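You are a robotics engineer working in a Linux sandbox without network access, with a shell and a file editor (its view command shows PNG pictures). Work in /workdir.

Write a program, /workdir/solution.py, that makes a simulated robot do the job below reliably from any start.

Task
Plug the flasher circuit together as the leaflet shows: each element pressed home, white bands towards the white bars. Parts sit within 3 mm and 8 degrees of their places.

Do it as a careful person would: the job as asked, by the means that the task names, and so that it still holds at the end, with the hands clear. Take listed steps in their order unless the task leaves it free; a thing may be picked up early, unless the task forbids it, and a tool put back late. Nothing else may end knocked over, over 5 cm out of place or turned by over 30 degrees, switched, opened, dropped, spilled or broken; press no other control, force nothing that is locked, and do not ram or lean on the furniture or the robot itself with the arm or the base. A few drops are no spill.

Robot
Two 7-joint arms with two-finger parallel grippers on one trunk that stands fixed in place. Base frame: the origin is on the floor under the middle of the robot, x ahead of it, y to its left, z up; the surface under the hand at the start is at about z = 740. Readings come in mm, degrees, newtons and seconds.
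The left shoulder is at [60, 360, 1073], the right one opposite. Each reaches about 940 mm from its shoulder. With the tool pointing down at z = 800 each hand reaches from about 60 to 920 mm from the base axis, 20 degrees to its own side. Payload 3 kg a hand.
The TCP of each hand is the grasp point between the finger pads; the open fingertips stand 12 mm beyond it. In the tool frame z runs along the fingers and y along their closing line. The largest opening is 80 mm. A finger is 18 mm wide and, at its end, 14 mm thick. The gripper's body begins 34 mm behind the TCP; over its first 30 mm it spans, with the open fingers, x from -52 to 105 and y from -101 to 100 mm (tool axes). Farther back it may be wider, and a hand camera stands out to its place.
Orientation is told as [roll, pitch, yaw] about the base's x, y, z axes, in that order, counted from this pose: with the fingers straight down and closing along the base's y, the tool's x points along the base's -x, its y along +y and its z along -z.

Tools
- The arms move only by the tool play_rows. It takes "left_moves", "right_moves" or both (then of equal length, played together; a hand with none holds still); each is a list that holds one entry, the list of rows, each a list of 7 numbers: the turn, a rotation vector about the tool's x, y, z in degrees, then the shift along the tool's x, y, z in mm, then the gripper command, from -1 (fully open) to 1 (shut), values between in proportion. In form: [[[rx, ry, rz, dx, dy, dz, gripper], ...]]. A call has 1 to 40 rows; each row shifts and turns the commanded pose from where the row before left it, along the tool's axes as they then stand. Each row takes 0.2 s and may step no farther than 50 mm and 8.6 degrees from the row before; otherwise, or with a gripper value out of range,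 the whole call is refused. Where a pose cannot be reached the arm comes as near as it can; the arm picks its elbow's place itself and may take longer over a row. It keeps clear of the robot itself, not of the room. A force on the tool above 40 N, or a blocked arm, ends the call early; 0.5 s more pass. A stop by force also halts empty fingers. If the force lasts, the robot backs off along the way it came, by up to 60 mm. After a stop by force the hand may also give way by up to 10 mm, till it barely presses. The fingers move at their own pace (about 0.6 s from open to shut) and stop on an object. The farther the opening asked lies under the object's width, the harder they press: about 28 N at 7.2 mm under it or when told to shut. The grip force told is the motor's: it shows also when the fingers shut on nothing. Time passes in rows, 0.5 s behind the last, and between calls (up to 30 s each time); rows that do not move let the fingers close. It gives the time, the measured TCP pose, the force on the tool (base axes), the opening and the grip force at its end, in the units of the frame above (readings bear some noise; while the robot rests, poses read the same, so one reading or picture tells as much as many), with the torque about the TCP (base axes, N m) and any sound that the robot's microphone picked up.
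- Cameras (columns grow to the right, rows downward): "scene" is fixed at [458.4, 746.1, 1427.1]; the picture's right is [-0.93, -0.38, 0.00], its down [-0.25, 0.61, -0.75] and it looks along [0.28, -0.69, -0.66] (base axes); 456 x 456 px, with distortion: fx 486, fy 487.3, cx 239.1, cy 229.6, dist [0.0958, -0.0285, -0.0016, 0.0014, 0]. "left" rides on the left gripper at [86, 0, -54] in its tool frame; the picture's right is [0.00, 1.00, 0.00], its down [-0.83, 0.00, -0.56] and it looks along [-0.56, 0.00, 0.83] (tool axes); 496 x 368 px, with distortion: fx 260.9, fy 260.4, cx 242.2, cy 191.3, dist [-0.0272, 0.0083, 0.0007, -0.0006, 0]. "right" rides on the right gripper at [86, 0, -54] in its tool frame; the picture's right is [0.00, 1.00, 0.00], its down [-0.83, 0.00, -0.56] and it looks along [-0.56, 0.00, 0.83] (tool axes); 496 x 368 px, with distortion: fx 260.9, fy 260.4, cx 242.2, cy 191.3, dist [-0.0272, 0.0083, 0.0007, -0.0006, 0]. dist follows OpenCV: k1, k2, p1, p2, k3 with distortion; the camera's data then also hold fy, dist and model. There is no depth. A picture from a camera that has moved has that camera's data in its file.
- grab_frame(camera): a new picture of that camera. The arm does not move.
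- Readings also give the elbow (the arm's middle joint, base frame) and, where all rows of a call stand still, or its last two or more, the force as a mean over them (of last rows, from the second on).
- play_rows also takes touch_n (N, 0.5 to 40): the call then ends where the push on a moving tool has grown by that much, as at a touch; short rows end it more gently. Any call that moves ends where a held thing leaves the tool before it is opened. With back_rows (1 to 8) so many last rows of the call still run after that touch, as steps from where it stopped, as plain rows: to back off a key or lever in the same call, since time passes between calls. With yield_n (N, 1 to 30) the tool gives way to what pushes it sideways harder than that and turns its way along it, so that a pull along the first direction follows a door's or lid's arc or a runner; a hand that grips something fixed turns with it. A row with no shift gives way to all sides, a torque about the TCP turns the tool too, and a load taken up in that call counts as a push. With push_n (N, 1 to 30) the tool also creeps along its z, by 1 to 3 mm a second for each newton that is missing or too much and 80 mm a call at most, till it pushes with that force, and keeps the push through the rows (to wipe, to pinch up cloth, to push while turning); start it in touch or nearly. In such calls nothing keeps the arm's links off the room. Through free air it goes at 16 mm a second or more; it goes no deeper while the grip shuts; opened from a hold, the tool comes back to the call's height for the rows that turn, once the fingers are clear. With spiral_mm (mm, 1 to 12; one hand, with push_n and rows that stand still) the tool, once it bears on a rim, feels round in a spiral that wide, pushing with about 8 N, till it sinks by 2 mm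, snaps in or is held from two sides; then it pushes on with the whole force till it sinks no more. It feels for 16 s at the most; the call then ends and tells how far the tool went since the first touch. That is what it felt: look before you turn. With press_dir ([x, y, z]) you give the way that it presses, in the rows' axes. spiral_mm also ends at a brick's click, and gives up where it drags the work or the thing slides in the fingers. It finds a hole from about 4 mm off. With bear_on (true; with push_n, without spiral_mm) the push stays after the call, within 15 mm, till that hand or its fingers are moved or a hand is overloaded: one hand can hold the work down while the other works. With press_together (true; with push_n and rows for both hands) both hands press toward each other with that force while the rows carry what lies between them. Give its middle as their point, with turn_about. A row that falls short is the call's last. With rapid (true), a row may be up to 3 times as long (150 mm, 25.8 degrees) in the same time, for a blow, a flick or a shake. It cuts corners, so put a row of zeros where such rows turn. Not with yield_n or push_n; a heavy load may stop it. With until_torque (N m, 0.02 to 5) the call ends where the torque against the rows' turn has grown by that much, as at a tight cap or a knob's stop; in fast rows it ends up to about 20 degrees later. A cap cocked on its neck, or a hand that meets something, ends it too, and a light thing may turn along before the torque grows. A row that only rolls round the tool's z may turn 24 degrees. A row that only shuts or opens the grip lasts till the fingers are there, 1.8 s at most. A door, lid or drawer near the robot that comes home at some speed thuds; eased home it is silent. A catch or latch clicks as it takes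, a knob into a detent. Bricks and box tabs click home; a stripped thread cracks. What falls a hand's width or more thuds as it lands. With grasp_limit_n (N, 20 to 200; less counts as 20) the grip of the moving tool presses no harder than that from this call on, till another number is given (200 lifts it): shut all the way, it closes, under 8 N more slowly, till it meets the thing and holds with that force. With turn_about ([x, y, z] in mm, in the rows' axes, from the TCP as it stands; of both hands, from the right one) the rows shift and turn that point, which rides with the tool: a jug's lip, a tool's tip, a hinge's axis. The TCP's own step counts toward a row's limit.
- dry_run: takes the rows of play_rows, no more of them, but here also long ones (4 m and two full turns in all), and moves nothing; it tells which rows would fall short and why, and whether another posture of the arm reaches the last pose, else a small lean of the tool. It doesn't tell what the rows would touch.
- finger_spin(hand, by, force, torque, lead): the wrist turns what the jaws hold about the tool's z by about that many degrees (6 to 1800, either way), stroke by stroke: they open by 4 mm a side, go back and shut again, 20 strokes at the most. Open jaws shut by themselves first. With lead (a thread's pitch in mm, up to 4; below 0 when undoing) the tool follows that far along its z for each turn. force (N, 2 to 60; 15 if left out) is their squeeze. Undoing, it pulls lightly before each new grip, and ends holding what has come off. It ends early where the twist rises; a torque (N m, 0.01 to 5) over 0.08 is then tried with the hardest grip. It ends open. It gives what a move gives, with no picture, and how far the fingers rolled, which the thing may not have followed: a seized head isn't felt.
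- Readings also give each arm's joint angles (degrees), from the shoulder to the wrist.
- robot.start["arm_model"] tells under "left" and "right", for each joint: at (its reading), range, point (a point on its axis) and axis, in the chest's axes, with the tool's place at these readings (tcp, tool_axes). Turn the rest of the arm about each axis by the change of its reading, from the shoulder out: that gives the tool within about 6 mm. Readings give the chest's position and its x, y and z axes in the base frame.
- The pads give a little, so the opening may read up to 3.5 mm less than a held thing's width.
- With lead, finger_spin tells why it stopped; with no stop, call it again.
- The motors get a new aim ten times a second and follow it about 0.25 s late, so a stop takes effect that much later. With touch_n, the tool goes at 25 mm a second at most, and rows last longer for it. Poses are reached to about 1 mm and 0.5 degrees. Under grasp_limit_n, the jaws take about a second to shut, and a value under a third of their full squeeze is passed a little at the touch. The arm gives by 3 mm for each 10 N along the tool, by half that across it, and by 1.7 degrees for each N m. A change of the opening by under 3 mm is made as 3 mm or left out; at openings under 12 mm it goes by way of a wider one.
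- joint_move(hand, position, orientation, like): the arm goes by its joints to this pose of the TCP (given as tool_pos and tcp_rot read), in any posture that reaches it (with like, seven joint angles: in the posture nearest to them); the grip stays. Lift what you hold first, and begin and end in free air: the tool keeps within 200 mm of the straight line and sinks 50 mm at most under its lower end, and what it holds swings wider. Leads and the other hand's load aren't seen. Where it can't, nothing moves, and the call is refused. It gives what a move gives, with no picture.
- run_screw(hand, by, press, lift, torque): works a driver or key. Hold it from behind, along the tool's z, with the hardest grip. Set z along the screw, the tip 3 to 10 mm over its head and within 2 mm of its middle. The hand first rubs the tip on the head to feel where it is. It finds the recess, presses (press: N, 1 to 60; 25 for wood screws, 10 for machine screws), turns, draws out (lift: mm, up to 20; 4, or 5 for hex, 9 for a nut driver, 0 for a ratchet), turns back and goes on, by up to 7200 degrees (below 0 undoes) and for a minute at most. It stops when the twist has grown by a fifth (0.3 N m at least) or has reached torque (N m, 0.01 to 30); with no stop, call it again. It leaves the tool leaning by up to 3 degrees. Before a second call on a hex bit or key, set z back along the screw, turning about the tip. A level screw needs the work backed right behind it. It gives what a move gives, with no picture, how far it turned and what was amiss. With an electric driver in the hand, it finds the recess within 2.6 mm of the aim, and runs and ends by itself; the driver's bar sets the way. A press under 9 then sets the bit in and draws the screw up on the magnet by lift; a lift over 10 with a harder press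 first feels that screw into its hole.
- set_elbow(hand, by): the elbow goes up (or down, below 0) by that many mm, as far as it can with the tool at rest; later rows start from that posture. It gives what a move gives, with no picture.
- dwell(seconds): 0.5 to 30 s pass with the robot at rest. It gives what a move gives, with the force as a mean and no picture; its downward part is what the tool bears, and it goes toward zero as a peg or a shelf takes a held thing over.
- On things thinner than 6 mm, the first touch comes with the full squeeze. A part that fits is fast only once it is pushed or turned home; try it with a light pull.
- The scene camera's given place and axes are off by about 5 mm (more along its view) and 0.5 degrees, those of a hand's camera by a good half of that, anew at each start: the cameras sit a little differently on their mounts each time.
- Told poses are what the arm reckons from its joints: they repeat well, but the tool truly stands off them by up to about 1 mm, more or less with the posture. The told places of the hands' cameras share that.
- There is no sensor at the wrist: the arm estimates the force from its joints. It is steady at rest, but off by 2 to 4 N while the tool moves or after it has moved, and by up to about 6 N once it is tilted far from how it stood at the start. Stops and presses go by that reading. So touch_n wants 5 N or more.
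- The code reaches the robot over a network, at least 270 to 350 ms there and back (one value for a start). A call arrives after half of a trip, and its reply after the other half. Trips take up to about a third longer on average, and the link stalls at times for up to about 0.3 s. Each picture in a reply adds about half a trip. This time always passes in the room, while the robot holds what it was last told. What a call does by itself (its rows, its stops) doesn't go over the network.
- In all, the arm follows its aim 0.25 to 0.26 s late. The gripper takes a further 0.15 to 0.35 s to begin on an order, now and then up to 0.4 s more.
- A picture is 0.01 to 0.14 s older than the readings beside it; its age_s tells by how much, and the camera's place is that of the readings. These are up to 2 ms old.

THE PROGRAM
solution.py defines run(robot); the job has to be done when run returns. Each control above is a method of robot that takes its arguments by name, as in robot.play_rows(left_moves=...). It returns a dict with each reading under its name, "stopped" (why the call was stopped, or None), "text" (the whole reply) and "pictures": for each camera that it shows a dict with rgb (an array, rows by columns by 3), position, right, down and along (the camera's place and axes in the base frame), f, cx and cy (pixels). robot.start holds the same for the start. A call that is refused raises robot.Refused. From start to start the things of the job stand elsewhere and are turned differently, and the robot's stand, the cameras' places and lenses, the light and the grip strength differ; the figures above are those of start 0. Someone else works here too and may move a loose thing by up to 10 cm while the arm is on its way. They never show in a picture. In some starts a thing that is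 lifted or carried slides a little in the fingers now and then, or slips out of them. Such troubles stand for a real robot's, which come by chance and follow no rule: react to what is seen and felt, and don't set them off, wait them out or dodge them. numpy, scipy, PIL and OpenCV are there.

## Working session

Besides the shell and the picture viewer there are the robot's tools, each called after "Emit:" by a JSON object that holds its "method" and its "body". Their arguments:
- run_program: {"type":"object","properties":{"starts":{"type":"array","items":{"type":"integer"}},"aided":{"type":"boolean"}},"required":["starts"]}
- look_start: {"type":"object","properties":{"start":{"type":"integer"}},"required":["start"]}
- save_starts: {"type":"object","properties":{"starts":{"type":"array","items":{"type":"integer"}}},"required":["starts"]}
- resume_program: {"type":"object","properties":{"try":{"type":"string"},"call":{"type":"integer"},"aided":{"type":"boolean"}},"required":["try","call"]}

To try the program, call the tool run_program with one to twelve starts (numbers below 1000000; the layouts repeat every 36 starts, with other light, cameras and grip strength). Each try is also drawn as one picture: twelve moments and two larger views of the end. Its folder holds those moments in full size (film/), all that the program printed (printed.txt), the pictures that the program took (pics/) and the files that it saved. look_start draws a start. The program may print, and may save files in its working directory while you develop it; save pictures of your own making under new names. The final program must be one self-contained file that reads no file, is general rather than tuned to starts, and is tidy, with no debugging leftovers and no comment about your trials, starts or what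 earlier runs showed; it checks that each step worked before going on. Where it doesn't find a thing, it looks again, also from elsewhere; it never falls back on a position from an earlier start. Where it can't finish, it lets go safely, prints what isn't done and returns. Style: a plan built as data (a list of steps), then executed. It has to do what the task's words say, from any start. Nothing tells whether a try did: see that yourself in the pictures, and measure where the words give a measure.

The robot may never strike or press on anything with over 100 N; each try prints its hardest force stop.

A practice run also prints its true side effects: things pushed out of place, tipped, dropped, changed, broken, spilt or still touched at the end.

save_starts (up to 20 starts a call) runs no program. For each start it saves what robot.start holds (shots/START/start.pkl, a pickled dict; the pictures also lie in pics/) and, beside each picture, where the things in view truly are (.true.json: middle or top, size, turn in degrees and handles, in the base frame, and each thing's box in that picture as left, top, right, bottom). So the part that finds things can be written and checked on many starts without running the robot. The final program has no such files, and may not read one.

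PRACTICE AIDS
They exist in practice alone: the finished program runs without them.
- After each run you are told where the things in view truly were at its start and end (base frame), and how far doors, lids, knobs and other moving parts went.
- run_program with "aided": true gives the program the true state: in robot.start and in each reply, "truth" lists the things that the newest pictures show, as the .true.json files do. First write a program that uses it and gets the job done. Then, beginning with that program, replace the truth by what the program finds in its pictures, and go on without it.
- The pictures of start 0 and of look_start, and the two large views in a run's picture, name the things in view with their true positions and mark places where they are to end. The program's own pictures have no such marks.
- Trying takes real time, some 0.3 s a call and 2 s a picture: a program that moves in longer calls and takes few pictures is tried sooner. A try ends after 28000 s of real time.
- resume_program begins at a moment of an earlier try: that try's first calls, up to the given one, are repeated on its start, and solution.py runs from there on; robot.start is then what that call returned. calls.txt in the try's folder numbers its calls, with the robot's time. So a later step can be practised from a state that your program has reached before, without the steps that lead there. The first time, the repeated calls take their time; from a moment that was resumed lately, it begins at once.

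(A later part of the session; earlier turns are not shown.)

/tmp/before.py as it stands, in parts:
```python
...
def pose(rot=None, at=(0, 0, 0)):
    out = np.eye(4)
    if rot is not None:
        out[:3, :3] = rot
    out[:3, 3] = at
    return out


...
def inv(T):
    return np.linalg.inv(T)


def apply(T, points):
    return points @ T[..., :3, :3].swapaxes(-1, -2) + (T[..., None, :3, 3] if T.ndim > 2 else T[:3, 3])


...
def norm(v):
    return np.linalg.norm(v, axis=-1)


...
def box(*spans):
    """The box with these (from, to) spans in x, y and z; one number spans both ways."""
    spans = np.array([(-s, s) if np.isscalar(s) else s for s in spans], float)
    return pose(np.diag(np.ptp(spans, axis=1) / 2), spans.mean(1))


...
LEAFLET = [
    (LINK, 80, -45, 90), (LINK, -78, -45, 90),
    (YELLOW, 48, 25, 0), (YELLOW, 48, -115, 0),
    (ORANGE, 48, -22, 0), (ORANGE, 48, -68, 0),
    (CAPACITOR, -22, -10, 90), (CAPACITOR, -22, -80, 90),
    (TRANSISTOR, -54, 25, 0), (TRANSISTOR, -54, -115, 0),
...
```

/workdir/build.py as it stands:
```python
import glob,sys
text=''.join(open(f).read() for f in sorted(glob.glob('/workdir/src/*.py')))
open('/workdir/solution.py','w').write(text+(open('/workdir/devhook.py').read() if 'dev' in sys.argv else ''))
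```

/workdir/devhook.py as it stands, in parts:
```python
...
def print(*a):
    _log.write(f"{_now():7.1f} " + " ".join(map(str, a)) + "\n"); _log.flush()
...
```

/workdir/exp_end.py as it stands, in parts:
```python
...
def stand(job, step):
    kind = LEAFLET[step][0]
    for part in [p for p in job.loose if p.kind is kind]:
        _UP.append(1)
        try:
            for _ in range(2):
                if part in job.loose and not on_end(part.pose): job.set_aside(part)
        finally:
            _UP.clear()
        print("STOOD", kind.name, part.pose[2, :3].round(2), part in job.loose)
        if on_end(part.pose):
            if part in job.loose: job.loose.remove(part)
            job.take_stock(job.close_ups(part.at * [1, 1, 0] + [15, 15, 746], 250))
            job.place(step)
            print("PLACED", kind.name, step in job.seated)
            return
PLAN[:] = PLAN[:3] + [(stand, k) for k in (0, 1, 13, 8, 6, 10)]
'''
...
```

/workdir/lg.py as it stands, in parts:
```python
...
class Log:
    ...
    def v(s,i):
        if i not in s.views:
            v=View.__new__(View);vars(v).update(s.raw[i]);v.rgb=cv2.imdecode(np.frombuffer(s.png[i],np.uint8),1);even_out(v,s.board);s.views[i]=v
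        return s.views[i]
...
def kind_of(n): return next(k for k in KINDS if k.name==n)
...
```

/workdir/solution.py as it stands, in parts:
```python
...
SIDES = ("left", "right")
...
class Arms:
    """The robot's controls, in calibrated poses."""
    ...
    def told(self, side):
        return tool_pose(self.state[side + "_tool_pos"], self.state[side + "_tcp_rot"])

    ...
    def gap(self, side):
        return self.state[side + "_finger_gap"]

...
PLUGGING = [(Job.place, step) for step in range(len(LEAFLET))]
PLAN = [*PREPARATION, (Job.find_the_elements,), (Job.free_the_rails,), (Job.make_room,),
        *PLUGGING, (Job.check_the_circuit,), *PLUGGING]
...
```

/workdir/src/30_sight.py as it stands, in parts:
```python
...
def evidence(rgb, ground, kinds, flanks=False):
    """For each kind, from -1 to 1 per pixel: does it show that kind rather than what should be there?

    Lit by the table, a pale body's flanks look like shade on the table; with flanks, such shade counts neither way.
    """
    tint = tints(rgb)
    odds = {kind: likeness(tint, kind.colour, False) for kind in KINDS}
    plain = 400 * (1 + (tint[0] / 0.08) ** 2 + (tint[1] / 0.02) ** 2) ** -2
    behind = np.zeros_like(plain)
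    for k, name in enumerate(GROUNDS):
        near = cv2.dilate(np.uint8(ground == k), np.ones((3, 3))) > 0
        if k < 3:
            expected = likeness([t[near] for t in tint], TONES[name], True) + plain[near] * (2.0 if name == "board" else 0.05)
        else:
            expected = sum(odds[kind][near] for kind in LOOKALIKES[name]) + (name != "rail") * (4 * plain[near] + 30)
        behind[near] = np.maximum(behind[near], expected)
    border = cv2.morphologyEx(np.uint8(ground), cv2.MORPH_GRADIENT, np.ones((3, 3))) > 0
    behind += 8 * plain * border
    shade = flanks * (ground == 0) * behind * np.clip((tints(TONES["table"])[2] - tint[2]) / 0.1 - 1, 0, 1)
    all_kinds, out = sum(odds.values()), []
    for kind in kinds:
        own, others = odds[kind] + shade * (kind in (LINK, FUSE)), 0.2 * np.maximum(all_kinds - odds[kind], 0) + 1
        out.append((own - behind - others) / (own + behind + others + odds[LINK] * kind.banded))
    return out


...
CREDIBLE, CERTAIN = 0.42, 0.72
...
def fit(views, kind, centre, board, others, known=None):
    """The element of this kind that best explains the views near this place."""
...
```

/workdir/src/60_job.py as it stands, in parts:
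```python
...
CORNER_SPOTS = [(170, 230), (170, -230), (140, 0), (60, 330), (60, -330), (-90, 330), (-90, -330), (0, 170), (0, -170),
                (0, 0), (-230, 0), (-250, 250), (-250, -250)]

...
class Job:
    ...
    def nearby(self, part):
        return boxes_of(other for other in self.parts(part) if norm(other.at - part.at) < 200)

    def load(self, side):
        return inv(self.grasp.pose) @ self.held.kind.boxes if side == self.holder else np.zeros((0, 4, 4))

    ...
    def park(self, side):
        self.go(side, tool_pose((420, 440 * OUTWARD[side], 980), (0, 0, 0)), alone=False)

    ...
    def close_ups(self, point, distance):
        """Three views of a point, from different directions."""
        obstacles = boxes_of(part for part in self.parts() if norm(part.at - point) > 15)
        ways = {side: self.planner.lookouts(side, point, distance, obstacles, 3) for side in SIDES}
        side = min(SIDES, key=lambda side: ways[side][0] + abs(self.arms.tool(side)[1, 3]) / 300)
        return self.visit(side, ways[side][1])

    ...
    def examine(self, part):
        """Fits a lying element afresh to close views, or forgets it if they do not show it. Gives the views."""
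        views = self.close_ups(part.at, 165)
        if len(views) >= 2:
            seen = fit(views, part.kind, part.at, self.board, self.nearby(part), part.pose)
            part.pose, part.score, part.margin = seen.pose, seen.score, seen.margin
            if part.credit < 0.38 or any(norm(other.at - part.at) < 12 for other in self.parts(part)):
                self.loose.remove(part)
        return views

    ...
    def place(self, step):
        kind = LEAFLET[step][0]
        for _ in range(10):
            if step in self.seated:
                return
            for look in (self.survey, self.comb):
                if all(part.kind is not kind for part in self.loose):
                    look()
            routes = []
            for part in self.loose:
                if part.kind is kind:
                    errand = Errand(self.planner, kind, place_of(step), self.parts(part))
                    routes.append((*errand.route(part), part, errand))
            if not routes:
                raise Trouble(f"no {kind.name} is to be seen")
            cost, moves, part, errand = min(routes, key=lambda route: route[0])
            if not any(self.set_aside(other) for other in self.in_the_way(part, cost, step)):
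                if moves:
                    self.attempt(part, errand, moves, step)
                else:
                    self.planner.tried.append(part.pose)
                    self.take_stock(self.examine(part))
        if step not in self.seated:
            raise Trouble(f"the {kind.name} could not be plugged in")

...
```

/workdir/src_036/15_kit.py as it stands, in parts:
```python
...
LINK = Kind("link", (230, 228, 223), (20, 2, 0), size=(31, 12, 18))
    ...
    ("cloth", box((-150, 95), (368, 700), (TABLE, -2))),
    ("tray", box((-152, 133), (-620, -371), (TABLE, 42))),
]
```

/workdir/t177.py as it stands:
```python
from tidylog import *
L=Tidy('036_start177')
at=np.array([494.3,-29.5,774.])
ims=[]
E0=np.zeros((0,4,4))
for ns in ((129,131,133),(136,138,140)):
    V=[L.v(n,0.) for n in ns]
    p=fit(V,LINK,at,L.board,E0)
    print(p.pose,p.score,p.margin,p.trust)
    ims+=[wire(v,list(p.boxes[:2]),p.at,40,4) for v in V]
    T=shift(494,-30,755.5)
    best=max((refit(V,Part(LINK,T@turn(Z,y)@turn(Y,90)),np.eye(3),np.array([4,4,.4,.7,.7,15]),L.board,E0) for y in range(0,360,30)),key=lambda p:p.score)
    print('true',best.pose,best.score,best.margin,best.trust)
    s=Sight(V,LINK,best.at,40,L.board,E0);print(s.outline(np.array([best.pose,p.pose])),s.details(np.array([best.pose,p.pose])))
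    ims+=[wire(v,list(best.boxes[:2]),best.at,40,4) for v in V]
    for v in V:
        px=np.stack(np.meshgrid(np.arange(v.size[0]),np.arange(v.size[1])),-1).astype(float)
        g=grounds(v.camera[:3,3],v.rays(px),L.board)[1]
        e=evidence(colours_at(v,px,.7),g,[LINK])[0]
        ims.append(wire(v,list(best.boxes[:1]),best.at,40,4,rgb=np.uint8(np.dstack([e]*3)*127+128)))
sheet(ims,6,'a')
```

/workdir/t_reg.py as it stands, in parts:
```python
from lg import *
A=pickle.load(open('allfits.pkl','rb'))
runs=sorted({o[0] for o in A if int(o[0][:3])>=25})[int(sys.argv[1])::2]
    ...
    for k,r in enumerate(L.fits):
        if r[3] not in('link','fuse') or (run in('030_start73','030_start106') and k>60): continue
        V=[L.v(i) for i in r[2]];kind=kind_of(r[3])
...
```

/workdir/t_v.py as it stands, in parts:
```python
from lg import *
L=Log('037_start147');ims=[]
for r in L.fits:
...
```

View /workdir/v/a.png

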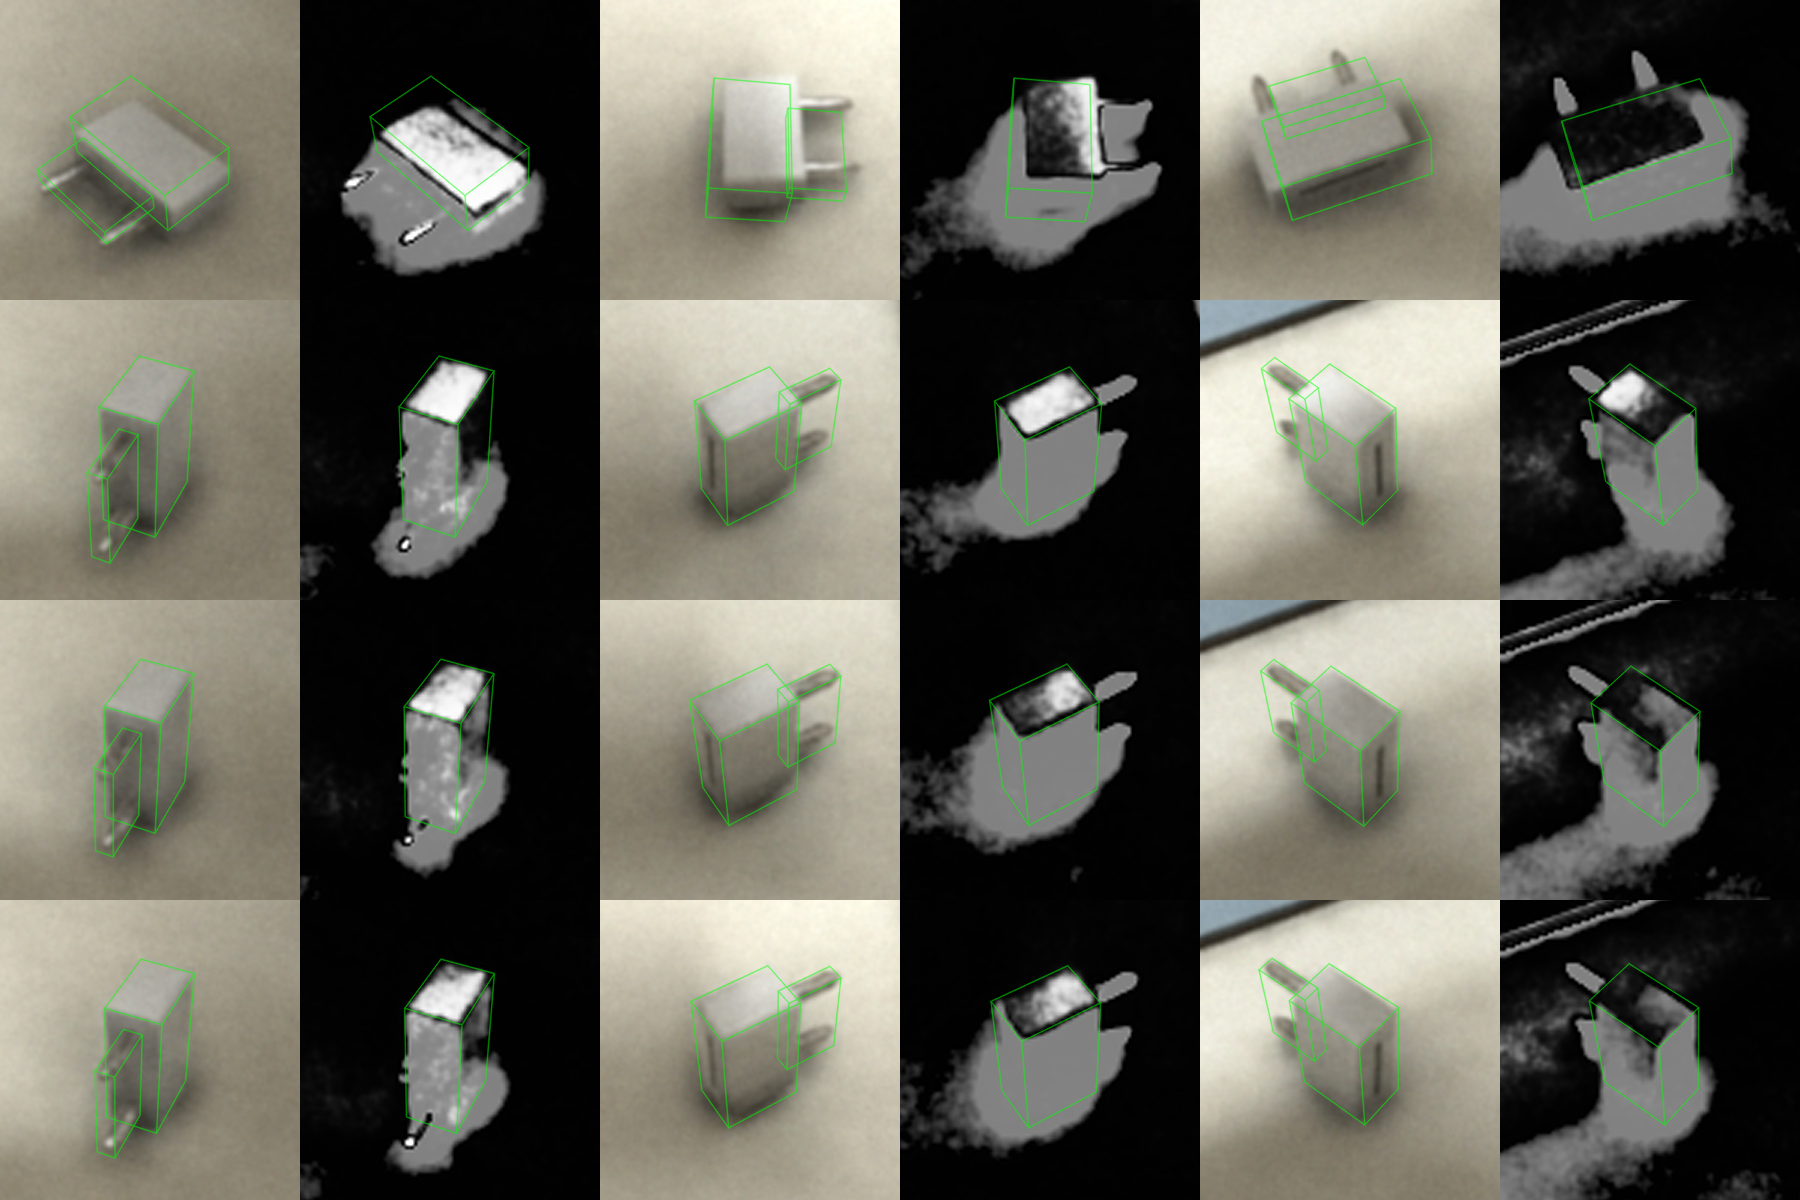

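```bash
cd /workdir; export OMP_NUM_THREADS=1; cat > t_floor.py <<'E'
import sys
from lg import *
import lg
src=open('src/30_sight.py').read()
A=pickle.load(open('allfits.pkl','rb'))
cases=[(o[0],o[1]) for o in A if o[2]=='fit' and o[3] in('link','fuse') and o[5][0,3]<-140 and o[0] not in('030_start73',) and int(o[0][:3])>=30]
for run in('037_start147','037_start149'):
    cases+=[(run,k) for k,r in enumerate(Log(run).fits) if r[1]=='fit' and r[3] in('link','fuse') and r[-3][0,3]<520]
cases=cases[int(sys.argv[1])::2];Ls={}
fits=[]
for fl in (0,.3,.5,.7):
    g=dict(vars(lg));t=src.replace("/ 0.1 - 1, 0, 1)",f"/ 0.1 - 1, {fl}, 1)");exec(t[t.index('TONES ='):],g);fits.append(g['fit'])
for run,k in cases:
    if run not in Ls: Ls={run:Log(run)}
    L=Ls[run];r=L.fits[k];V=[L.v(i) for i in r[2]]
    P=[f(V,kind_of(r[3]),r[4],L.board,r[5],r[6]) for f in fits]
    if P[0].score<.65: print(run,k,r[3],len(V),apply(inv(L.board),P[0].at).round(),P[0].pose[2,:3].round(1),[f'{p.score:.2f}/{p.margin:.2f} d{norm(p.at-P[0].at):.1f}' for p in P],flush=True)
    elif max(norm(p.at-P[0].at) for p in P)>.7: print('moved',run,k,[round(norm(p.at-P[0].at),1) for p in P])
E
time (python t_floor.py 0 > m1.txt & python t_floor.py 1 > m2.txt; wait); cat m1.txt m2.txt | sort
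```

```text
030_start103 24 link 3 [-240.  -74.  -25.] [ 0.  1. -0.] ['0.63/0.83 d0.0', '0.68/0.82 d0.1', '0.70/0.84 d0.2', '0.72/0.82 d0.1']
030_start106 19 link 3 [-209.   26.  -25.] [-0. -1. -0.] ['0.59/0.78 d0.0', '0.67/0.79 d0.2', '0.70/0.79 d0.1', '0.73/0.80 d0.2']
030_start83 16 link 2 [-161. -434.  -17.] [ 0.1  0.2 -1. ] ['0.52/0.91 d0.0', '0.50/1.08 d2.3', '0.51/0.97 d0.8', '0.51/0.96 d0.6']
030_start83 18 link 3 [-164.   57.  -21.] [-0.2 -1.  -0.1] ['0.64/0.73 d0.0', '0.69/0.77 d0.2', '0.72/0.80 d0.1', '0.74/0.79 d0.1']
030_start84 110 link 2 [-251.  136.  -21.] [ 0.  0. -1.] ['0.46/1.87 d0.0', '0.25/1.22 d3.2', '0.50/1.89 d0.3', '0.52/1.87 d0.1']
030_start84 112 link 3 [-252.  136.  -21.] [-0.  0. -1.] ['0.51/1.62 d0.0', '0.52/1.58 d0.2', '0.55/1.65 d0.2', '0.57/1.64 d0.1']
030_start84 113 link 2 [-252.  136.  -21.] [-0.  0. -1.] ['0.59/1.83 d0.0', '0.61/1.82 d0.3', '0.63/1.84 d0.1', '0.61/1.76 d1.1']
030_start84 198 link 5 [-253.  145.  -21.] [-0.  0. -1.] ['0.57/1.53 d0.0', '0.59/1.52 d0.2', '0.62/1.55 d0.2', '0.62/1.53 d0.5']
030_start84 199 link 3 [-253.  146.  -22.] [-0.  0. -1.] ['0.43/1.94 d0.0', '0.47/1.94 d0.1', '0.49/1.93 d0.1', '0.51/1.93 d0.1']
030_start84 202 link 2 [-252.  146.  -21.] [-0. -0. -1.] ['0.46/1.88 d0.0', '0.49/1.89 d0.2', '0.51/1.88 d0.2', '0.51/1.87 d0.3']
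030_start84 203 link 3 [-253.  145.  -21.] [ 0.  0. -1.] ['0.52/1.63 d0.0', '0.55/1.61 d0.5', '0.56/1.61 d0.3', '0.58/1.63 d0.1']
030_start84 28 link 3 [-253.  135.  -21.] [ 0.  0. -1.] ['0.58/1.87 d0.0', '0.60/1.85 d0.2', '0.61/1.85 d0.3', '0.62/1.86 d0.1']
030_start84 32 link 3 [-253.  135.  -21.] [ 0. -0. -1.] ['0.53/1.88 d0.0', '0.56/1.88 d0.2', '0.30/0.15 d3.8', '0.58/1.87 d0.2']
030_start84 48 link 5 [-253.  135.  -21.] [ 0.  0. -1.] ['0.61/1.63 d0.0', '0.63/1.62 d0.3', '0.65/1.62 d0.2', '0.67/1.63 d0.1']
030_start84 50 link 3 [-253.  136.  -21.] [-0.  0. -1.] ['0.44/1.88 d0.0', '0.48/1.89 d0.1', '0.50/1.88 d0.1', '0.52/1.88 d0.2']
030_start84 53 link 3 [-274.  135.  -25.] [0. 1. 0.] ['0.60/0.73 d0.0', '0.64/0.73 d0.0', '0.66/0.71 d0.2', '0.68/0.71 d0.1']
030_start84 72 link 5 [-252.  135.  -21.] [ 0.  0. -1.] ['0.64/1.66 d0.0', '0.67/1.66 d0.2', '0.68/1.66 d0.2', '0.70/1.66 d0.2']
030_start84 74 link 3 [-252.  136.  -21.] [-0. -0. -1.] ['0.46/1.91 d0.0', '0.49/1.89 d0.2', '0.51/1.90 d0.2', '0.53/1.88 d0.3']
030_start84 96 link 2 [-149. -381.  -16.] [ 0.1 -0.  -1. ] ['0.13/0.57 d0.0', '0.06/0.05 d2.5', '0.13/0.62 d1.0', '0.03/0.15 d17.1']
030_start85 33 link 3 [-250.  -66.  -25.] [-0.  1.  0.] ['0.61/0.57 d0.0', '0.66/0.57 d0.2', '0.70/0.69 d0.4', '0.73/0.71 d0.3']
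031_start11 16 link 2 [-161. -432.  -18.] [-0.1 -0.2 -1. ] ['0.54/1.05 d0.0', '0.55/1.04 d5.2', '0.53/0.98 d2.3', '0.53/0.98 d2.3']
035_start144 16 link 2 [-163. -426.   -9.] [-0.1  0.3  0.9] ['0.30/0.29 d0.0', '0.29/0.45 d3.7', '0.34/0.06 d5.6', '0.30/0.25 d4.7']
035_start144 17 link 2 [-161. -448.  -18.] [-0.1 -0.3 -1. ] ['0.28/0.73 d0.0', '0.26/0.28 d7.7', '0.29/0.73 d0.2', '0.34/0.90 d18.6']
035_start144 28 link 3 [-264. -113.  -25.] [0. 1. 0.] ['0.57/0.78 d0.0', '0.62/0.74 d0.2', '0.65/0.78 d0.1', '0.67/0.83 d0.2']
035_start159 26 link 3 [-194.  110.  -25.] [-0. -1. -0.] ['0.54/0.72 d0.0', '0.60/0.69 d1.3', '0.63/0.69 d1.3', '0.66/0.70 d1.1']
037_start147 18 link 3 [-222.  -32.  -23.] [-0.   1.   0.2] ['0.16/0.72 d0.0', '0.51/0.90 d5.2', '0.55/0.87 d5.2', '0.43/0.89 d3.7']
037_start147 25 link 3 [-204.  -40.  -14.] [-1.  0. -0.] ['0.39/0.72 d0.0', '0.43/0.74 d0.1', '0.45/0.74 d0.2', '0.46/0.74 d0.2']
037_start147 28 link 3 [-204.  -40.  -14.] [-1. -0. -0.] ['0.47/0.54 d0.0', '0.50/0.56 d0.2', '0.51/0.56 d0.1', '0.50/0.52 d0.3']
037_start147 29 link 3 [-204.  -40.  -15.] [-1.  0.  0.] ['0.30/0.64 d0.0', '0.34/0.66 d0.2', '0.37/0.75 d1.6', '0.39/0.66 d0.2']
037_start147 45 fuse 3 [-212. -162.  -12.] [-1.  0. -0.] ['0.49/0.24 d0.0', '0.50/0.25 d0.2', '0.51/0.26 d0.2', '0.51/0.24 d0.2']
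037_start147 48 fuse 3 [-213. -161.  -12.] [-1.  0. -0.] ['0.54/0.18 d0.0', '0.52/0.13 d0.2', '0.52/0.10 d0.1', '0.54/0.16 d0.2']
037_start147 50 fuse 3 [-213. -161.  -12.] [-1.  0. -0.] ['0.50/0.22 d0.0', '0.50/0.18 d0.1', '0.50/0.17 d0.2', '0.52/0.22 d0.1']
037_start147 52 fuse 3 [-213. -161.  -12.] [-1.  0.  0.] ['0.50/0.24 d0.0', '0.51/0.23 d0.2', '0.51/0.23 d0.2', '0.52/0.24 d0.0']
037_start147 54 link 3 [-204.  -40.  -15.] [-1.  0.  0.] ['0.30/0.60 d0.0', '0.33/0.58 d0.0', '0.37/0.60 d0.5', '0.39/0.61 d0.5']
037_start147 70 link 3 [-204.  -40.  -15.] [-1.  0. -0.] ['0.56/0.54 d0.0', '0.58/0.56 d0.1', '0.60/0.55 d0.0', '0.61/0.55 d0.0']
037_start149 19 fuse 3 [-280. -123.  -13.] [-1.  0.  0.] ['0.54/0.42 d0.0', '0.54/0.43 d0.3', '0.54/0.42 d0.3', '0.55/0.43 d0.2']
037_start149 23 fuse 3 [-280. -123.  -13.] [-1. -0.  0.] ['0.59/0.40 d0.0', '0.58/0.39 d0.1', '0.59/0.38 d0.1', '0.58/0.36 d0.2']
037_start149 24 fuse 3 [-280. -123.  -12.] [-1.  0.  0.] ['0.53/0.21 d0.0', '0.51/0.19 d0.1', '0.53/0.17 d0.1', '0.51/0.18 d0.2']
moved 035_start158 14 [np.float64(0.0), np.float64(0.3), np.float64(0.9), np.float64(0.9)]
real	0m56.076s
user	1m45.312s
sys	0m1.190s
```

```bash
cd /workdir; export OMP_NUM_THREADS=1; python - <<'E'
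def rep(a,b,n=1):
    global s
    assert s.count(a)==n,(a,s.count(a));s=s.replace(a,b)
s=open('src/30_sight.py').read()
rep("/ 0.1 - 1, 0, 1)","/ 0.1 - 1, 0.5, 1)")
rep("    Lit by the table, a pale body's flanks look like shade on the table; with flanks, such shade counts neither way.",
    "    Lit by the table, a pale body's flanks look like the table in shade; with flanks, that is not held against it.")
open('src/30_sight.py','w').write(s)
s=open('src/15_kit.py').read()
rep("box((-152, 133), (-620, -371)","box((-157, 136), (-620, -371)")
open('src/15_kit.py','w').write(s)
s=open('src/60_job.py').read()
rep('''        views = self.close_ups(part.at, 165)
        if len(views) >= 2:
            seen = fit(views, part.kind, part.at, self.board, self.nearby(part), part.pose)
            part.pose,''','''        views, fits = [], []
        for distance in (165, 240):  # From near by, the hand's own shadow may blur a pale element.
            if all(seen.score < 0.5 for seen in fits) and len(fresh := self.close_ups(part.at, distance)) >= 2:
                fits.append(fit(fresh, part.kind, part.at, self.board, self.nearby(part), part.pose))
                views += fresh
        if fits:
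            seen = max(fits, key=lambda seen: seen.credit)
            part.pose,''')
rep('''        for _ in range(10):
            if step in self.seated:
                return
''','''        for patience in range(12, 0, -1):
            if step in self.seated:
                return
            if patience == 6:  # What is seen poorly and leads nowhere may be no element at all.
                self.loose = [part for part in self.loose if part.kind is not kind or part.score > CERTAIN]
''')
open('src/60_job.py','w').write(s)
E
awk 'length>130' src/*.py; python build.py; python t177.py | grep -v '^ \[  0\.\|^ \[ -\|^\[\['; python t177d.py | head -8; python - <<'E'
from lg import *
for run,k in(('030_start83',16),('031_start11',16),('035_start144',16),('035_start144',17)):
    L=Log(run);r=L.fits[k];p=fit([L.v(i) for i in r[2]],LINK,r[4],L.board,r[5],r[6]);print(run,apply(inv(L.board),p.at),p.score,p.margin)
E
(timeout 500 python mock.py 0.03 0.02 1 3 > m1.txt & timeout 500 python mock.py 0.03 0.02 2 5 > m2.txt; wait); tail -n2 m1.txt m2.txt; grep -c Traceback m1.txt m2.txt; grep -h "Step" m1.txt m2.txt
```

```text
true [[  0.    -0.77   0.64 493.44]
(array([-0.3, -0.3]), array([0.29, 0.28])) [0.41 0.38]
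true [[ -0.01  -0.8    0.61 493.15]
(array([-0.28, -0.29]), array([0.4 , 0.41])) [0.2 0.2]
20
1.18 [494.31 -29.49 774.15] 5 [493.22 -29.27 755.21] 0.56 0.68 0.83
0.76 [635.02 546.58 774.15] 3 [622.55 542.36 772.04] 0.22 0.05 0.24
0.74 [869.21 156.7  774.15] 5 [888.3  137.47 763.85] 0.09 0.34 0.22
0.74 [869.17 243.7  774.15] 5 [883.5  242.77 755.01] 0.21 0.06 0.24
0.73 [869.28  36.7  774.15] 5 [880.87  39.51 757.6 ] 0.12 0.22 0.21
0.73 [869.28  18.7  774.15] 5 [868.51  38.71 757.61] 0.11 0.03 0.12
0.69 [866.34 -98.31 774.15] 4 [875.83 -86.17 759.55] 0.16 0.25 0.26
030_start83 [-165.36 -460.15   -5.73] 0.2553954646682309 0.3730873277719953
031_start11 [-161.96 -433.3   -15.99] 0.35689207639692183 0.9314001197956275
035_start144 [-165.21 -424.55   -0.1 ] 0.1515635177081664 0.5925357489068265
035_start144 [-165.66 -455.63   -4.82] 0.14623093013875754 0.3483354385157985
==> m1.txt <==
All elements are pressed home.
RESULT 3: 16/16 robot 1923s cpu 124s bad []

==> m2.txt <==
Not done: diode at (-78, 70) is not plugged in
RESULT 5: 15/16 robot 3530s cpu 181s bad []
m1.txt:0
m2.txt:0
Step place failed: no transistor is to be seen
Step place failed: no diode is to be seen
Step place failed: no diode is to be seen
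```

```bash
cd /workdir; grep -n "diode\|transistor\|Step" m2.txt | cut -c1-150
```

```text
3:    [84] ** moved transistor to [290.4 116.4 -21. ]
4:    [140] ** moved diode to [  61.1 -311.9  -15. ]
5:    [201] ** moved diode to [ -33.6 -332.3  -15. ]
16:    [863] ** moved diode to [-178.2 -378.5  -21. ]
28:  transistor, right hand: pick, lay
29:  transistor, left hand: pick, pass, plug
30:Step place failed: no transistor is to be seen
33:    [1719] ** moved transistor to [347.8 121.5 -21. ]
38:    [1867] ** moved diode to [-192.5 -398.2  -21. ]
44:    [2003] ** moved transistor to [356.9  91.  -21. ]
52:    [2387] ** moved diode to [-178.3 -460.6  -21. ]
53:    [2396] ** moved transistor to [359.1 146.6 -21. ]
58:    [2610] ** moved transistor to [229.6 176.  -21. ]
59:Step place failed: no diode is to be seen
60:    [2954] ** moved transistor to [241.5 231.1 -21. ]
61:    [3123] ** moved transistor to [186.3 251.9 -15. ]
62:  transistor, left hand: pick, lay
63:    [3151] ** slide transistor
64:  transistor, left hand: pick, pass, plug
65:    [3184] ** slide transistor
66:    [3379] ** moved diode to [-207.6 -445.5  -21. ]
67:Step place failed: no diode is to be seen
68:Not done: diode at (-78, 70) is not plugged in
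```

```bash
cd /workdir; export OMP_NUM_THREADS=1; python - <<'E'
def rep(a,b,n=1):
    global s
    assert s.count(a)==n,(a,s.count(a));s=s.replace(a,b)
s=open('src/60_job.py').read()
rep("(0, 0), (-230, 0), (-250, 250), (-250, -250)]","(0, 0), (-230, 0), (-250, 250), (-250, -250), (-230, 420), (-230, -420), (190, 370), (190, -370)]")
open('src/60_job.py','w').write(s)
s=open('exp_end.py').read()
rep("            job.place(step)\n","            job.place(0); job.place(1)\n")
rep("(0, 1, 13, 8, 6, 10)","(0, 0, 0)")
rep("    kind = LEAFLET[step][0]\n","    kind = LEAFLET[step][0]\n    if job.seated: return\n")
open('exp_end.py','w').write(s)
E
python exp_end.py; python -c "import solution"
```

```text
(no output)
```

Emit:
{"method": "run_program", "body": {"starts": [147,111]}}

```text
start 147: the program ran to its end; ended at 112 s after 59 calls; force stops 0; side effects: none; picture: runs/038_start147/film.png
truly, at the start (base frame, mm): supply block middle [804.0, 355.0, 762.0], turned -23.0 degrees; fuse element middle [626.0, -175.0, 766.0], turned 90.0 degrees; key element middle [511.0, 159.0, 755.0], turned 29.0 degrees; diode element middle [615.0, -294.0, 755.0], turned 155.0 degrees; small resistor element middle [454.0, 113.0, 749.0], turned -75.0 degrees; small resistor element middle [694.0, -175.0, 765.0], turned -90.0 degrees; large resistor element middle [792.0, 141.0, 755.0], turned 169.0 degrees; large resistor element middle [603.0, -217.0, 755.0], turned 173.0 degrees; red lamp element middle [488.0, -294.0, 753.0], turned -180.0 degrees; green lamp element middle [626.0, 225.0, 768.0], turned -90.0 degrees; capacitor element middle [690.0, 262.0, 755.0], turned 77.0 degrees; capacitor element middle [773.0, -139.0, 755.0],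 turned -179.0 degrees; transistor element middle [711.0, -277.0, 755.0], turned -78.0 degrees; transistor element middle [758.0, 196.0, 755.0], turned -179.0 degrees; link plug middle [788.0, 267.0, 752.0], turned 174.0 degrees; link plug middle [519.0, -150.0, 752.0], turned -168.0 degrees
truly, at the end (base frame, mm): supply block middle [804.0, 355.0, 762.0], turned -23.0 degrees; fuse element middle [626.0, -175.0, 766.0], turned 90.0 degrees; key element middle [511.0, 159.0, 755.0], turned 29.0 degrees; diode element middle [615.0, -294.0, 755.0], turned 155.0 degrees; small resistor element middle [454.0, 113.0, 749.0], turned -75.0 degrees; small resistor element middle [694.0, -175.0, 765.0], turned -90.0 degrees; large resistor element middle [792.0, 141.0, 755.0], turned 169.0 degrees; large resistor element middle [603.0, -217.0, 755.0], turned 173.0 degrees; red lamp element middle [488.0, -294.0, 753.0], turned -180.0 degrees; green lamp element middle [626.0, 225.0, 768.0], turned -90.0 degrees; capacitor element middle [690.0, 262.0, 755.0], turned 77.0 degrees; capacitor element middle [773.0, -139.0, 755.0], turned -179.0 degrees; transistor element middle [711.0, -277.0, 755.0], turned -78.0 degrees; transistor element middle [758.0, 196.0, 755.0], turned -179.0 degrees; link plug middle [788.0, 267.0, 752.0], turned 174.0 degrees; link plug middle [519.0, -150.0, 752.0], turned -168.0 degrees
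=

start 111: the program ran to its end; ended at 112 s after 59 calls; force stops 0; side effects: none; picture: runs/038_start111/film.png
truly, at the start (base frame, mm): supply block middle [804.0, 355.0, 762.0], turned -23.0 degrees; fuse element middle [626.0, -175.0, 766.0], turned 90.0 degrees; key element middle [511.0, 159.0, 755.0], turned 29.0 degrees; diode element middle [615.0, -294.0, 755.0], turned 155.0 degrees; small resistor element middle [454.0, 113.0, 749.0], turned -75.0 degrees; small resistor element middle [694.0, -175.0, 765.0], turned -90.0 degrees; large resistor element middle [792.0, 141.0, 755.0], turned 169.0 degrees; large resistor element middle [603.0, -217.0, 755.0], turned 173.0 degrees; red lamp element middle [488.0, -294.0, 753.0], turned -180.0 degrees; green lamp element middle [626.0, 225.0, 768.0], turned -90.0 degrees; capacitor element middle [690.0, 262.0, 755.0], turned 77.0 degrees; capacitor element middle [773.0, -139.0, 755.0], turned -179.0 degrees; transistor element middle [711.0, -277.0, 755.0], turned -78.0 degrees; transistor element middle [758.0, 196.0, 755.0], turned -179.0 degrees; link plug middle [788.0, 267.0, 752.0], turned 174.0 degrees; link plug middle [519.0, -150.0, 752.0], turned -168.0 degrees
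truly, at the end (base frame, mm): supply block middle [804.0, 355.0, 762.0], turned -23.0 degrees; fuse element middle [626.0, -175.0, 766.0], turned 90.0 degrees; key element middle [511.0, 159.0, 755.0], turned 29.0 degrees; diode element middle [615.0, -294.0, 755.0], turned 155.0 degrees; small resistor element middle [454.0, 113.0, 749.0], turned -75.0 degrees; small resistor element middle [694.0, -175.0, 765.0], turned -90.0 degrees; large resistor element middle [603.0, -217.0, 755.0], turned 173.0 degrees; red lamp element middle [488.0, -294.0, 753.0], turned -180.0 degrees; green lamp element middle [626.0, 225.0, 768.0], turned -90.0 degrees; capacitor element middle [773.0, -139.0, 755.0], turned -179.0 degrees; transistor element middle [711.0, -277.0, 755.0], turned -78.0 degrees; link plug middle [519.0, -150.0, 752.0], turned -168.0 degrees; folded club t-shirt middle [614.0, 487.0, 771.0], turned -89.0 degrees; orange club t-shirt middle [650.0, -470.0, 779.0], its own corners (two of the hem, then the upper outer ends) [[674.0, -511.0, 745.0], [637.0, -472.0, 745.0], [678.0, -360.0, 745.0], [682.0, -439.0, 745.0]], the middle of its top edge [669.0, -448.0, 811.0], 16% lying open; folded club t-shirt middle [623.0, 492.0, 750.0], turned -91.0 degrees; shirt basket middle [640.0, -460.0, 772.0], turned -90.0 degrees
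=
```

```bash
cd /workdir; awk '$2>195 && $2<225' runs/037_start147/calls.txt; python build.py dev; cat >> solution.py <<'E'
PLAN[:] = PLAN[:3] + PLUGGING[:2]
_init = Arms.__init__
def _resumed(arms, robot):
    import types
    first = _pk.load(open("/workdir/shots/147/start.pkl", "rb"))
    _init(arms, types.SimpleNamespace(start=first))
    arms.robot, arms.state = robot, robot.dwell(seconds=0.5)
    arms.aims = {side: arms.told(side) for side in SIDES}
    arms.openings = {side: arms.gap(side) for side in SIDES}
Arms.__init__ = _resumed
E
```

```text
92 195.6 s joint_move
93 198.4 s play_rows
94 199.9 s play_rows
95 201.3 s play_rows
96 201.6 s grab_frame
97 203.8 s joint_move
98 208.4 s joint_move
99 208.7 s grab_frame
100 213.4 s joint_move
101 213.7 s grab_frame
102 217.6 s joint_move
103 218.0 s grab_frame
```

Emit:
{"method": "save_starts", "body": {"starts": [147]}}

```text
shots/147: start.pkl, pics/000_scene.true.json, pics/000_right.true.json, pics/000_left.true.json
```

```bash
cd /workdir; ls runs | tail -5; wc -l src/*.py solution.py; tail -60 solution.py
```

```text
037_start147
037_start149
037_start177
038_start111
038_start147
   274 src/10_base.py
   107 src/15_kit.py
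   103 src/20_board.py
   424 src/30_sight.py
   381 src/40_plan.py
   135 src/50_arms.py
   574 src/60_job.py
  2083 solution.py
  4081 total
_n = [0]
def _look(v, arms, side):
    _n[0] += 1; v.id = _n[0]; v.side = side
    _dump("view", v.id, {k: x for k, x in vars(v).items() if k != "rgb"}, cv2.imencode(".png", v.rgb)[1].tobytes())
    if _now() > 4400: raise _Cap()
_wrap(Arms, "look", _look)
_wrap(Job, "__init__", lambda r, job, robot: _J.update(job=job))
_wrap(Job, "take_stock", None, lambda job, views: job.views and (_dump("cal", job.board, job.arms.mounts, job.arms.offsets, [(v.id, v.tool, v.camera) for v in job.views]), print("board", job.board[:3, 3], round(np.degrees(job.board[1, 0]), 2), job.arms.offsets)))
_S = [0]
def _fit(r, views, kind, centre, board, others, known=None):
    _dump("fit", [v.id for v in views], kind.name, centre, others, known, r.pose, r.score, r.margin)
    if not _S[0]: print(f"      fit {kind.name} v{[v.id for v in views]} {_rel(r.at)} s{r.score:.2f} m{r.margin:.2f}")
_wrap(None, "fit", _fit)
def _search(r, views, board, wanted, known):
    _S[0] = 0
    print("    search", len(wanted), "->", [(p.kind.name[:5], _rel(p.at).round().tolist(), round(float(p.score), 2), round(float(p.margin), 2)) for p in r])
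_wrap(None, "search", _search, lambda *a: _S.__setitem__(0, 1))
def _refit(r, views, part, axes, slack, board, others):
    _dump("refit", [v.id for v in views], part.kind.name, part.pose, axes, slack, others, r.pose, r.score, r.margin)
    who = _tb.extract_stack()[-3].name
    print(f"      refit/{who} {part.kind.name} v{[v.id for v in views]} d{difference(part.pose, r.pose)} s{r.score:.2f} m{r.margin:.2f}")
_wrap(None, "refit", _refit)
def _play(r, arms, side, steps, **o):
    st = arms.state
    if "push_n" in o: print("      press", o["push_n"], o.get("spiral_mm"), "heard", st.get("heard"), "|", r, "| z", round(arms.tool(side)[2, 3], 1), np.array(st[side + "_wrist_force"]))
    elif r or st.get("heard"): print("      play", side, "stopped:", r, "heard", st.get("heard"), np.array(st[side + "_wrist_force"]), _rel(arms.tool(side)[:3, 3]) if _J["job"].board is not None else "")
_wrap(Arms, "play", _play)
_wrap(Arms, "swing", lambda r, arms, *a: (print("      swing", r, arms.state.get("heard")) if not r or arms.state.get("heard") else None))
_wrap(Arms, "grip", lambda r, arms, side, opening: print(f"      shut {side} {r}") if not opening else None)
_wrap(Job, "pick", None, lambda job, part, o: print(f"    pick {_rel(part.at)} up{part.pose[2, :3].round(1)} {o.grasp.family} w{o.grasp.width:.1f} open{o.opening:.0f} rough={o.grasp.rough} cost{o.cost:.1f} tilt{tilt(part.pose @ o.grasp.pose):.0f}"))
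_wrap(Job, "hand_over", None, lambda job, g: print(f"    pass {g.family}"))
_wrap(Job, "lay", None, lambda job, o: print(f"    lay {_rel(o.pose[:3, 3])} up{o.pose[2, :3].round(1)}"))
_wrap(Job, "plug", None, lambda job, o, step: print(f"    plug step {step} tilt{tilt(o.pose @ job.grasp.pose):.0f} cost{o.cost:.1f}"))
_wrap(Job, "find_seat", lambda r, job, view, step, seat: print("      seat off", difference(seat, r)))
_wrap(Job, "press", lambda r, job, tool, op, sp: print("      ->", r, "off", (job.arms.tool(job.holder) - tool)[:3, 3]))
_wrap(Arms, "creep", lambda r, arms, side, *g, **k: not k and print("      shove at", _rel(arms.tool(side)[:3, 3]), np.array(arms.state[side + "_wrist_force"]), np.array(arms.state[OTHER[side] + "_wrist_force"])))
_wrap(Job, "lift_off", lambda r, job, side, part, tool: print("      lifted", round((job.arms.tool(side) - tool)[2, 3], 1), round(_J["w"] - job.arms.force(side)[2], 1)), lambda job, side, part, tool: _J.update(w=job.arms.force(side)[2]))
for _name in ("survey", "comb", "recover", "put_down", "examine"):
    _wrap(Job, _name, None, lambda *a, _name=_name: print("    " + _name))
_run = run
def run(robot):
    import builtins
    try:
        _run(robot)
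    except _Cap:
        print("CAP")
    except Exception:
        print(_tb.format_exc())
    print("END wall", round(_tm.time() - _t0), "cpu", round(_tm.process_time()))
    builtins.print("=")
PLAN[:] = PLAN[:3] + PLUGGING[:2]
_init = Arms.__init__
def _resumed(arms, robot):
    import types
    first = _pk.load(open("/workdir/shots/147/start.pkl", "rb"))
    _init(arms, types.SimpleNamespace(start=first))
    arms.robot, arms.state = robot, robot.dwell(seconds=0.5)
    arms.aims = {side: arms.told(side) for side in SIDES}
    arms.openings = {side: arms.gap(side) for side in SIDES}
Arms.__init__ = _resumed
```

Emit:
{"method": "resume_program", "body": {"try": "037_start147", "call": 103}}

```text
start 147: the program ran to its end; ended at 561 s after 163 calls; force stops 0; side effects: none; picture: runs/040_start147/film.png
truly, at the start (base frame, mm): supply block middle [804.0, 355.0, 762.0], turned -23.0 degrees; fuse element middle [626.0, -175.0, 766.0], turned 90.0 degrees; key element middle [511.0, 159.0, 755.0], turned 29.0 degrees; diode element middle [615.0, -294.0, 755.0], turned 155.0 degrees; small resistor element middle [454.0, 113.0, 749.0], turned -75.0 degrees; small resistor element middle [694.0, -175.0, 765.0], turned -90.0 degrees; large resistor element middle [792.0, 141.0, 755.0], turned 169.0 degrees; large resistor element middle [603.0, -217.0, 755.0], turned 173.0 degrees; red lamp element middle [488.0, -294.0, 753.0], turned -180.0 degrees; green lamp element middle [626.0, 225.0, 768.0], turned -90.0 degrees; capacitor element middle [690.0, 262.0, 755.0], turned 77.0 degrees; capacitor element middle [773.0, -139.0, 755.0], turned -179.0 degrees; transistor element middle [711.0, -277.0, 755.0], turned -78.0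 degrees; transistor element middle [758.0, 196.0, 755.0], turned -179.0 degrees; link plug middle [788.0, 267.0, 752.0], turned 174.0 degrees; link plug middle [519.0, -150.0, 752.0], turned -168.0 degrees
truly, at the end (base frame, mm): supply block middle [804.0, 355.0, 762.0], turned -23.0 degrees; fuse element middle [626.0, -175.0, 766.0], turned 90.0 degrees; key element middle [511.0, 159.0, 755.0], turned 29.0 degrees; diode element middle [615.0, -294.0, 755.0], turned 155.0 degrees; small resistor element middle [454.0, 113.0, 749.0], turned -75.0 degrees; small resistor element middle [694.0, -175.0, 765.0], turned -90.0 degrees; large resistor element middle [792.0, 141.0, 755.0], turned 169.0 degrees; large resistor element middle [603.0, -217.0, 755.0], turned 173.0 degrees; red lamp element middle [488.0, -294.0, 753.0], turned -180.0 degrees; green lamp element middle [626.0, 225.0, 768.0], turned -90.0 degrees; capacitor element middle [690.0, 262.0, 755.0], turned 77.0 degrees; capacitor element middle [773.0, -139.0, 755.0], turned -179.0 degrees; transistor element middle [711.0, -277.0, 755.0], turned -79.0 degrees; transistor element middle [758.0, 196.0, 755.0], turned -179.0 degrees; link plug middle [730.0, -20.0, 773.0], turned -90.0 degrees; link plug middle [572.0, -20.0, 773.0], turned 90.0 degrees
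=
```

```bash
cd /workdir; cat runs/040_start147/log.txt | cut -c1-220 | head -90
```

```text
  305.7 board [650.3  25.3 770. ] 0.0 {'left': array([-0.3, -0.3,  0.2]), 'right': array([ 0.3,  0.3, -0.2])}
  305.7     search 16 -> [('red l', [-163.0, -320.0, -17.0], 1.21, 0.37), ('green', [-24.0, 200.0, -0.0], 1.5, 0.68), ('diode', [-34.0, -314.0, -15.0], 1.13, 0.43), ('suppl', [154.0, 330.0, -2.0], 1.11, 0.44), ('trans', 
  305.7     examine
  344.1       fit link v[29, 30, 31] [-204.   -39.1  -15.1] s0.37 m0.71
  359.5       fit link v[32, 33, 34] [-203.5  -39.7  -14.6] s0.47 m0.25
  359.5     comb
  359.5   link, left hand: pick, lay
  359.5     pick [138.5 248.7 -18.2] up[ 0. -1.  0.] (0, 75, 1, 0) w31.0 open41 rough=False cost1.2 tilt14
  371.0       refit/pick link v[35] d[ 0.4  0.4 -0.7  0.3 -0.6  0. ] s0.93 m0.21
  376.2       shut left 30.0
  377.4       lifted 4.8 0.9
  379.2     lay [-210.3 -165.3  -23.2] up[ 0. -1.  0.]
  389.6       refit/lay link v[36] d[-1.7  0.1  1.3  0.   0.5  0.2] s0.65 m0.83
  389.6   link, left hand: pick, pass, plug
  389.6     pick [-209.  -163.7  -24.1] up[-0. -1.  0.] (0, 105, -1, 0) w31.0 open41 rough=False cost1.0 tilt15
  401.1       refit/pick link v[37] d[ 0.   0.1  0.6 -0.2 -0.4  0.3] s0.54 m0.95
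  406.6       shut left 30.0
  407.8       lifted 4.8 1.8
  409.5     pass (1, 0, 1, 0)
  426.0       refit/check_hold link v[38, 39] d[ 0.2 -0.8 -0.7 -1.8  0.2 -0.4] s0.42 m0.51
  432.5       shut right 11.3
  439.2     plug step 0 tilt0 cost0.1
  443.3       refit/check_hold link v[40] d[ 0.2  0.1 -0.2 -0.2  0.6  0. ] s0.44 m0.16
  443.3       seat off [ 0.3 -0.1  0.4  0.1 -0.1  0. ]
  456.1       press 25 3 heard snap | stopped in row 3 (right hand): it sank and bears again, or is held from two sides; the commanded pose is now the measured one | z 788.2 [-1.4 -1.5  1.6]
  456.1       -> (True, True) off [-0.3  0.3 -0.3]
  458.8       refit/sits link v[41] d[ 2.  -0.4 -2.2 -2.  -0.7 -0.7] s0.86 m-0.03
  458.8   link, left hand: pick, lay
  458.8     pick [-203.5  -39.7  -14.6] up[-1. -0.  0.] (7,) w21.9 open32 rough=True cost1.2 tilt7
  470.7       refit/pick link v[42] d[ 0.3 -0.4  0.6  7.4 -0.1  0.4] s0.08 m0.84
  476.4       shut left 20.4
  477.6       lifted 5.3 0.6
  479.2     lay [-210.3  -45.3  -12.3] up[-0.8 -0.5  0. ]
  487.2       refit/lay link v[43] d[-2.7  4.6  1.   6.8  5.2 -0.2] s0.41 m0.73
  487.2     examine
  503.2       fit link v[44, 45, 46] [-207.   -53.5  -24.3] s0.79 m0.32
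  503.2   link, right hand: pick, pass, plug
  503.2     pick [-207.   -53.5  -24.3] up[-0.  1. -0.] (0, 255, 1, 0) w31.0 open41 rough=False cost0.9 tilt15
  514.3       refit/pick link v[47] d[-0.1 -0.   0.   0.1  0.3 -0.4] s0.45 m0.94
  519.8       shut right 30.0
  521.1       lifted 4.8 -0.3
  522.7     pass (1, 0, -1, 0)
  531.0       refit/check_hold link v[48, 49] d[-0.5  1.4 -1.5  3.   0.  -0.3] s0.45 m0.46
  537.6       shut left 11.5
  544.8     plug step 1 tilt0 cost0.1
  548.6       refit/check_hold link v[50] d[-1.  -0.1  1.6  0.   0.8 -0.3] s0.64 m0.25
  548.6       seat off [ 0.   0.2  0.3  0.1 -0.  -0. ]
  555.0       press 25 3 heard snap | stopped in row 3 (left hand): it sank and bears again, or is held from two sides; the commanded pose is now the measured one | z 786.6 [ 0.9 -0.1  2.1]
  555.0       -> (True, True) off [-0.  -1.8  0. ]
  557.9       refit/sits link v[51] d[-1.5  0.6 -1.4  2.7  1.4 -1.6] s0.98 m0.09
  561.3 Not done: yellow resistor at (48, 25) is not plugged in; yellow resistor at (48, -115) is not plugged in; orange resistor at (48, -22) is not plugged in; orange resistor at (48, -68) is not plugged in; capacitor 
  561.3 END wall 625 cpu 45
```

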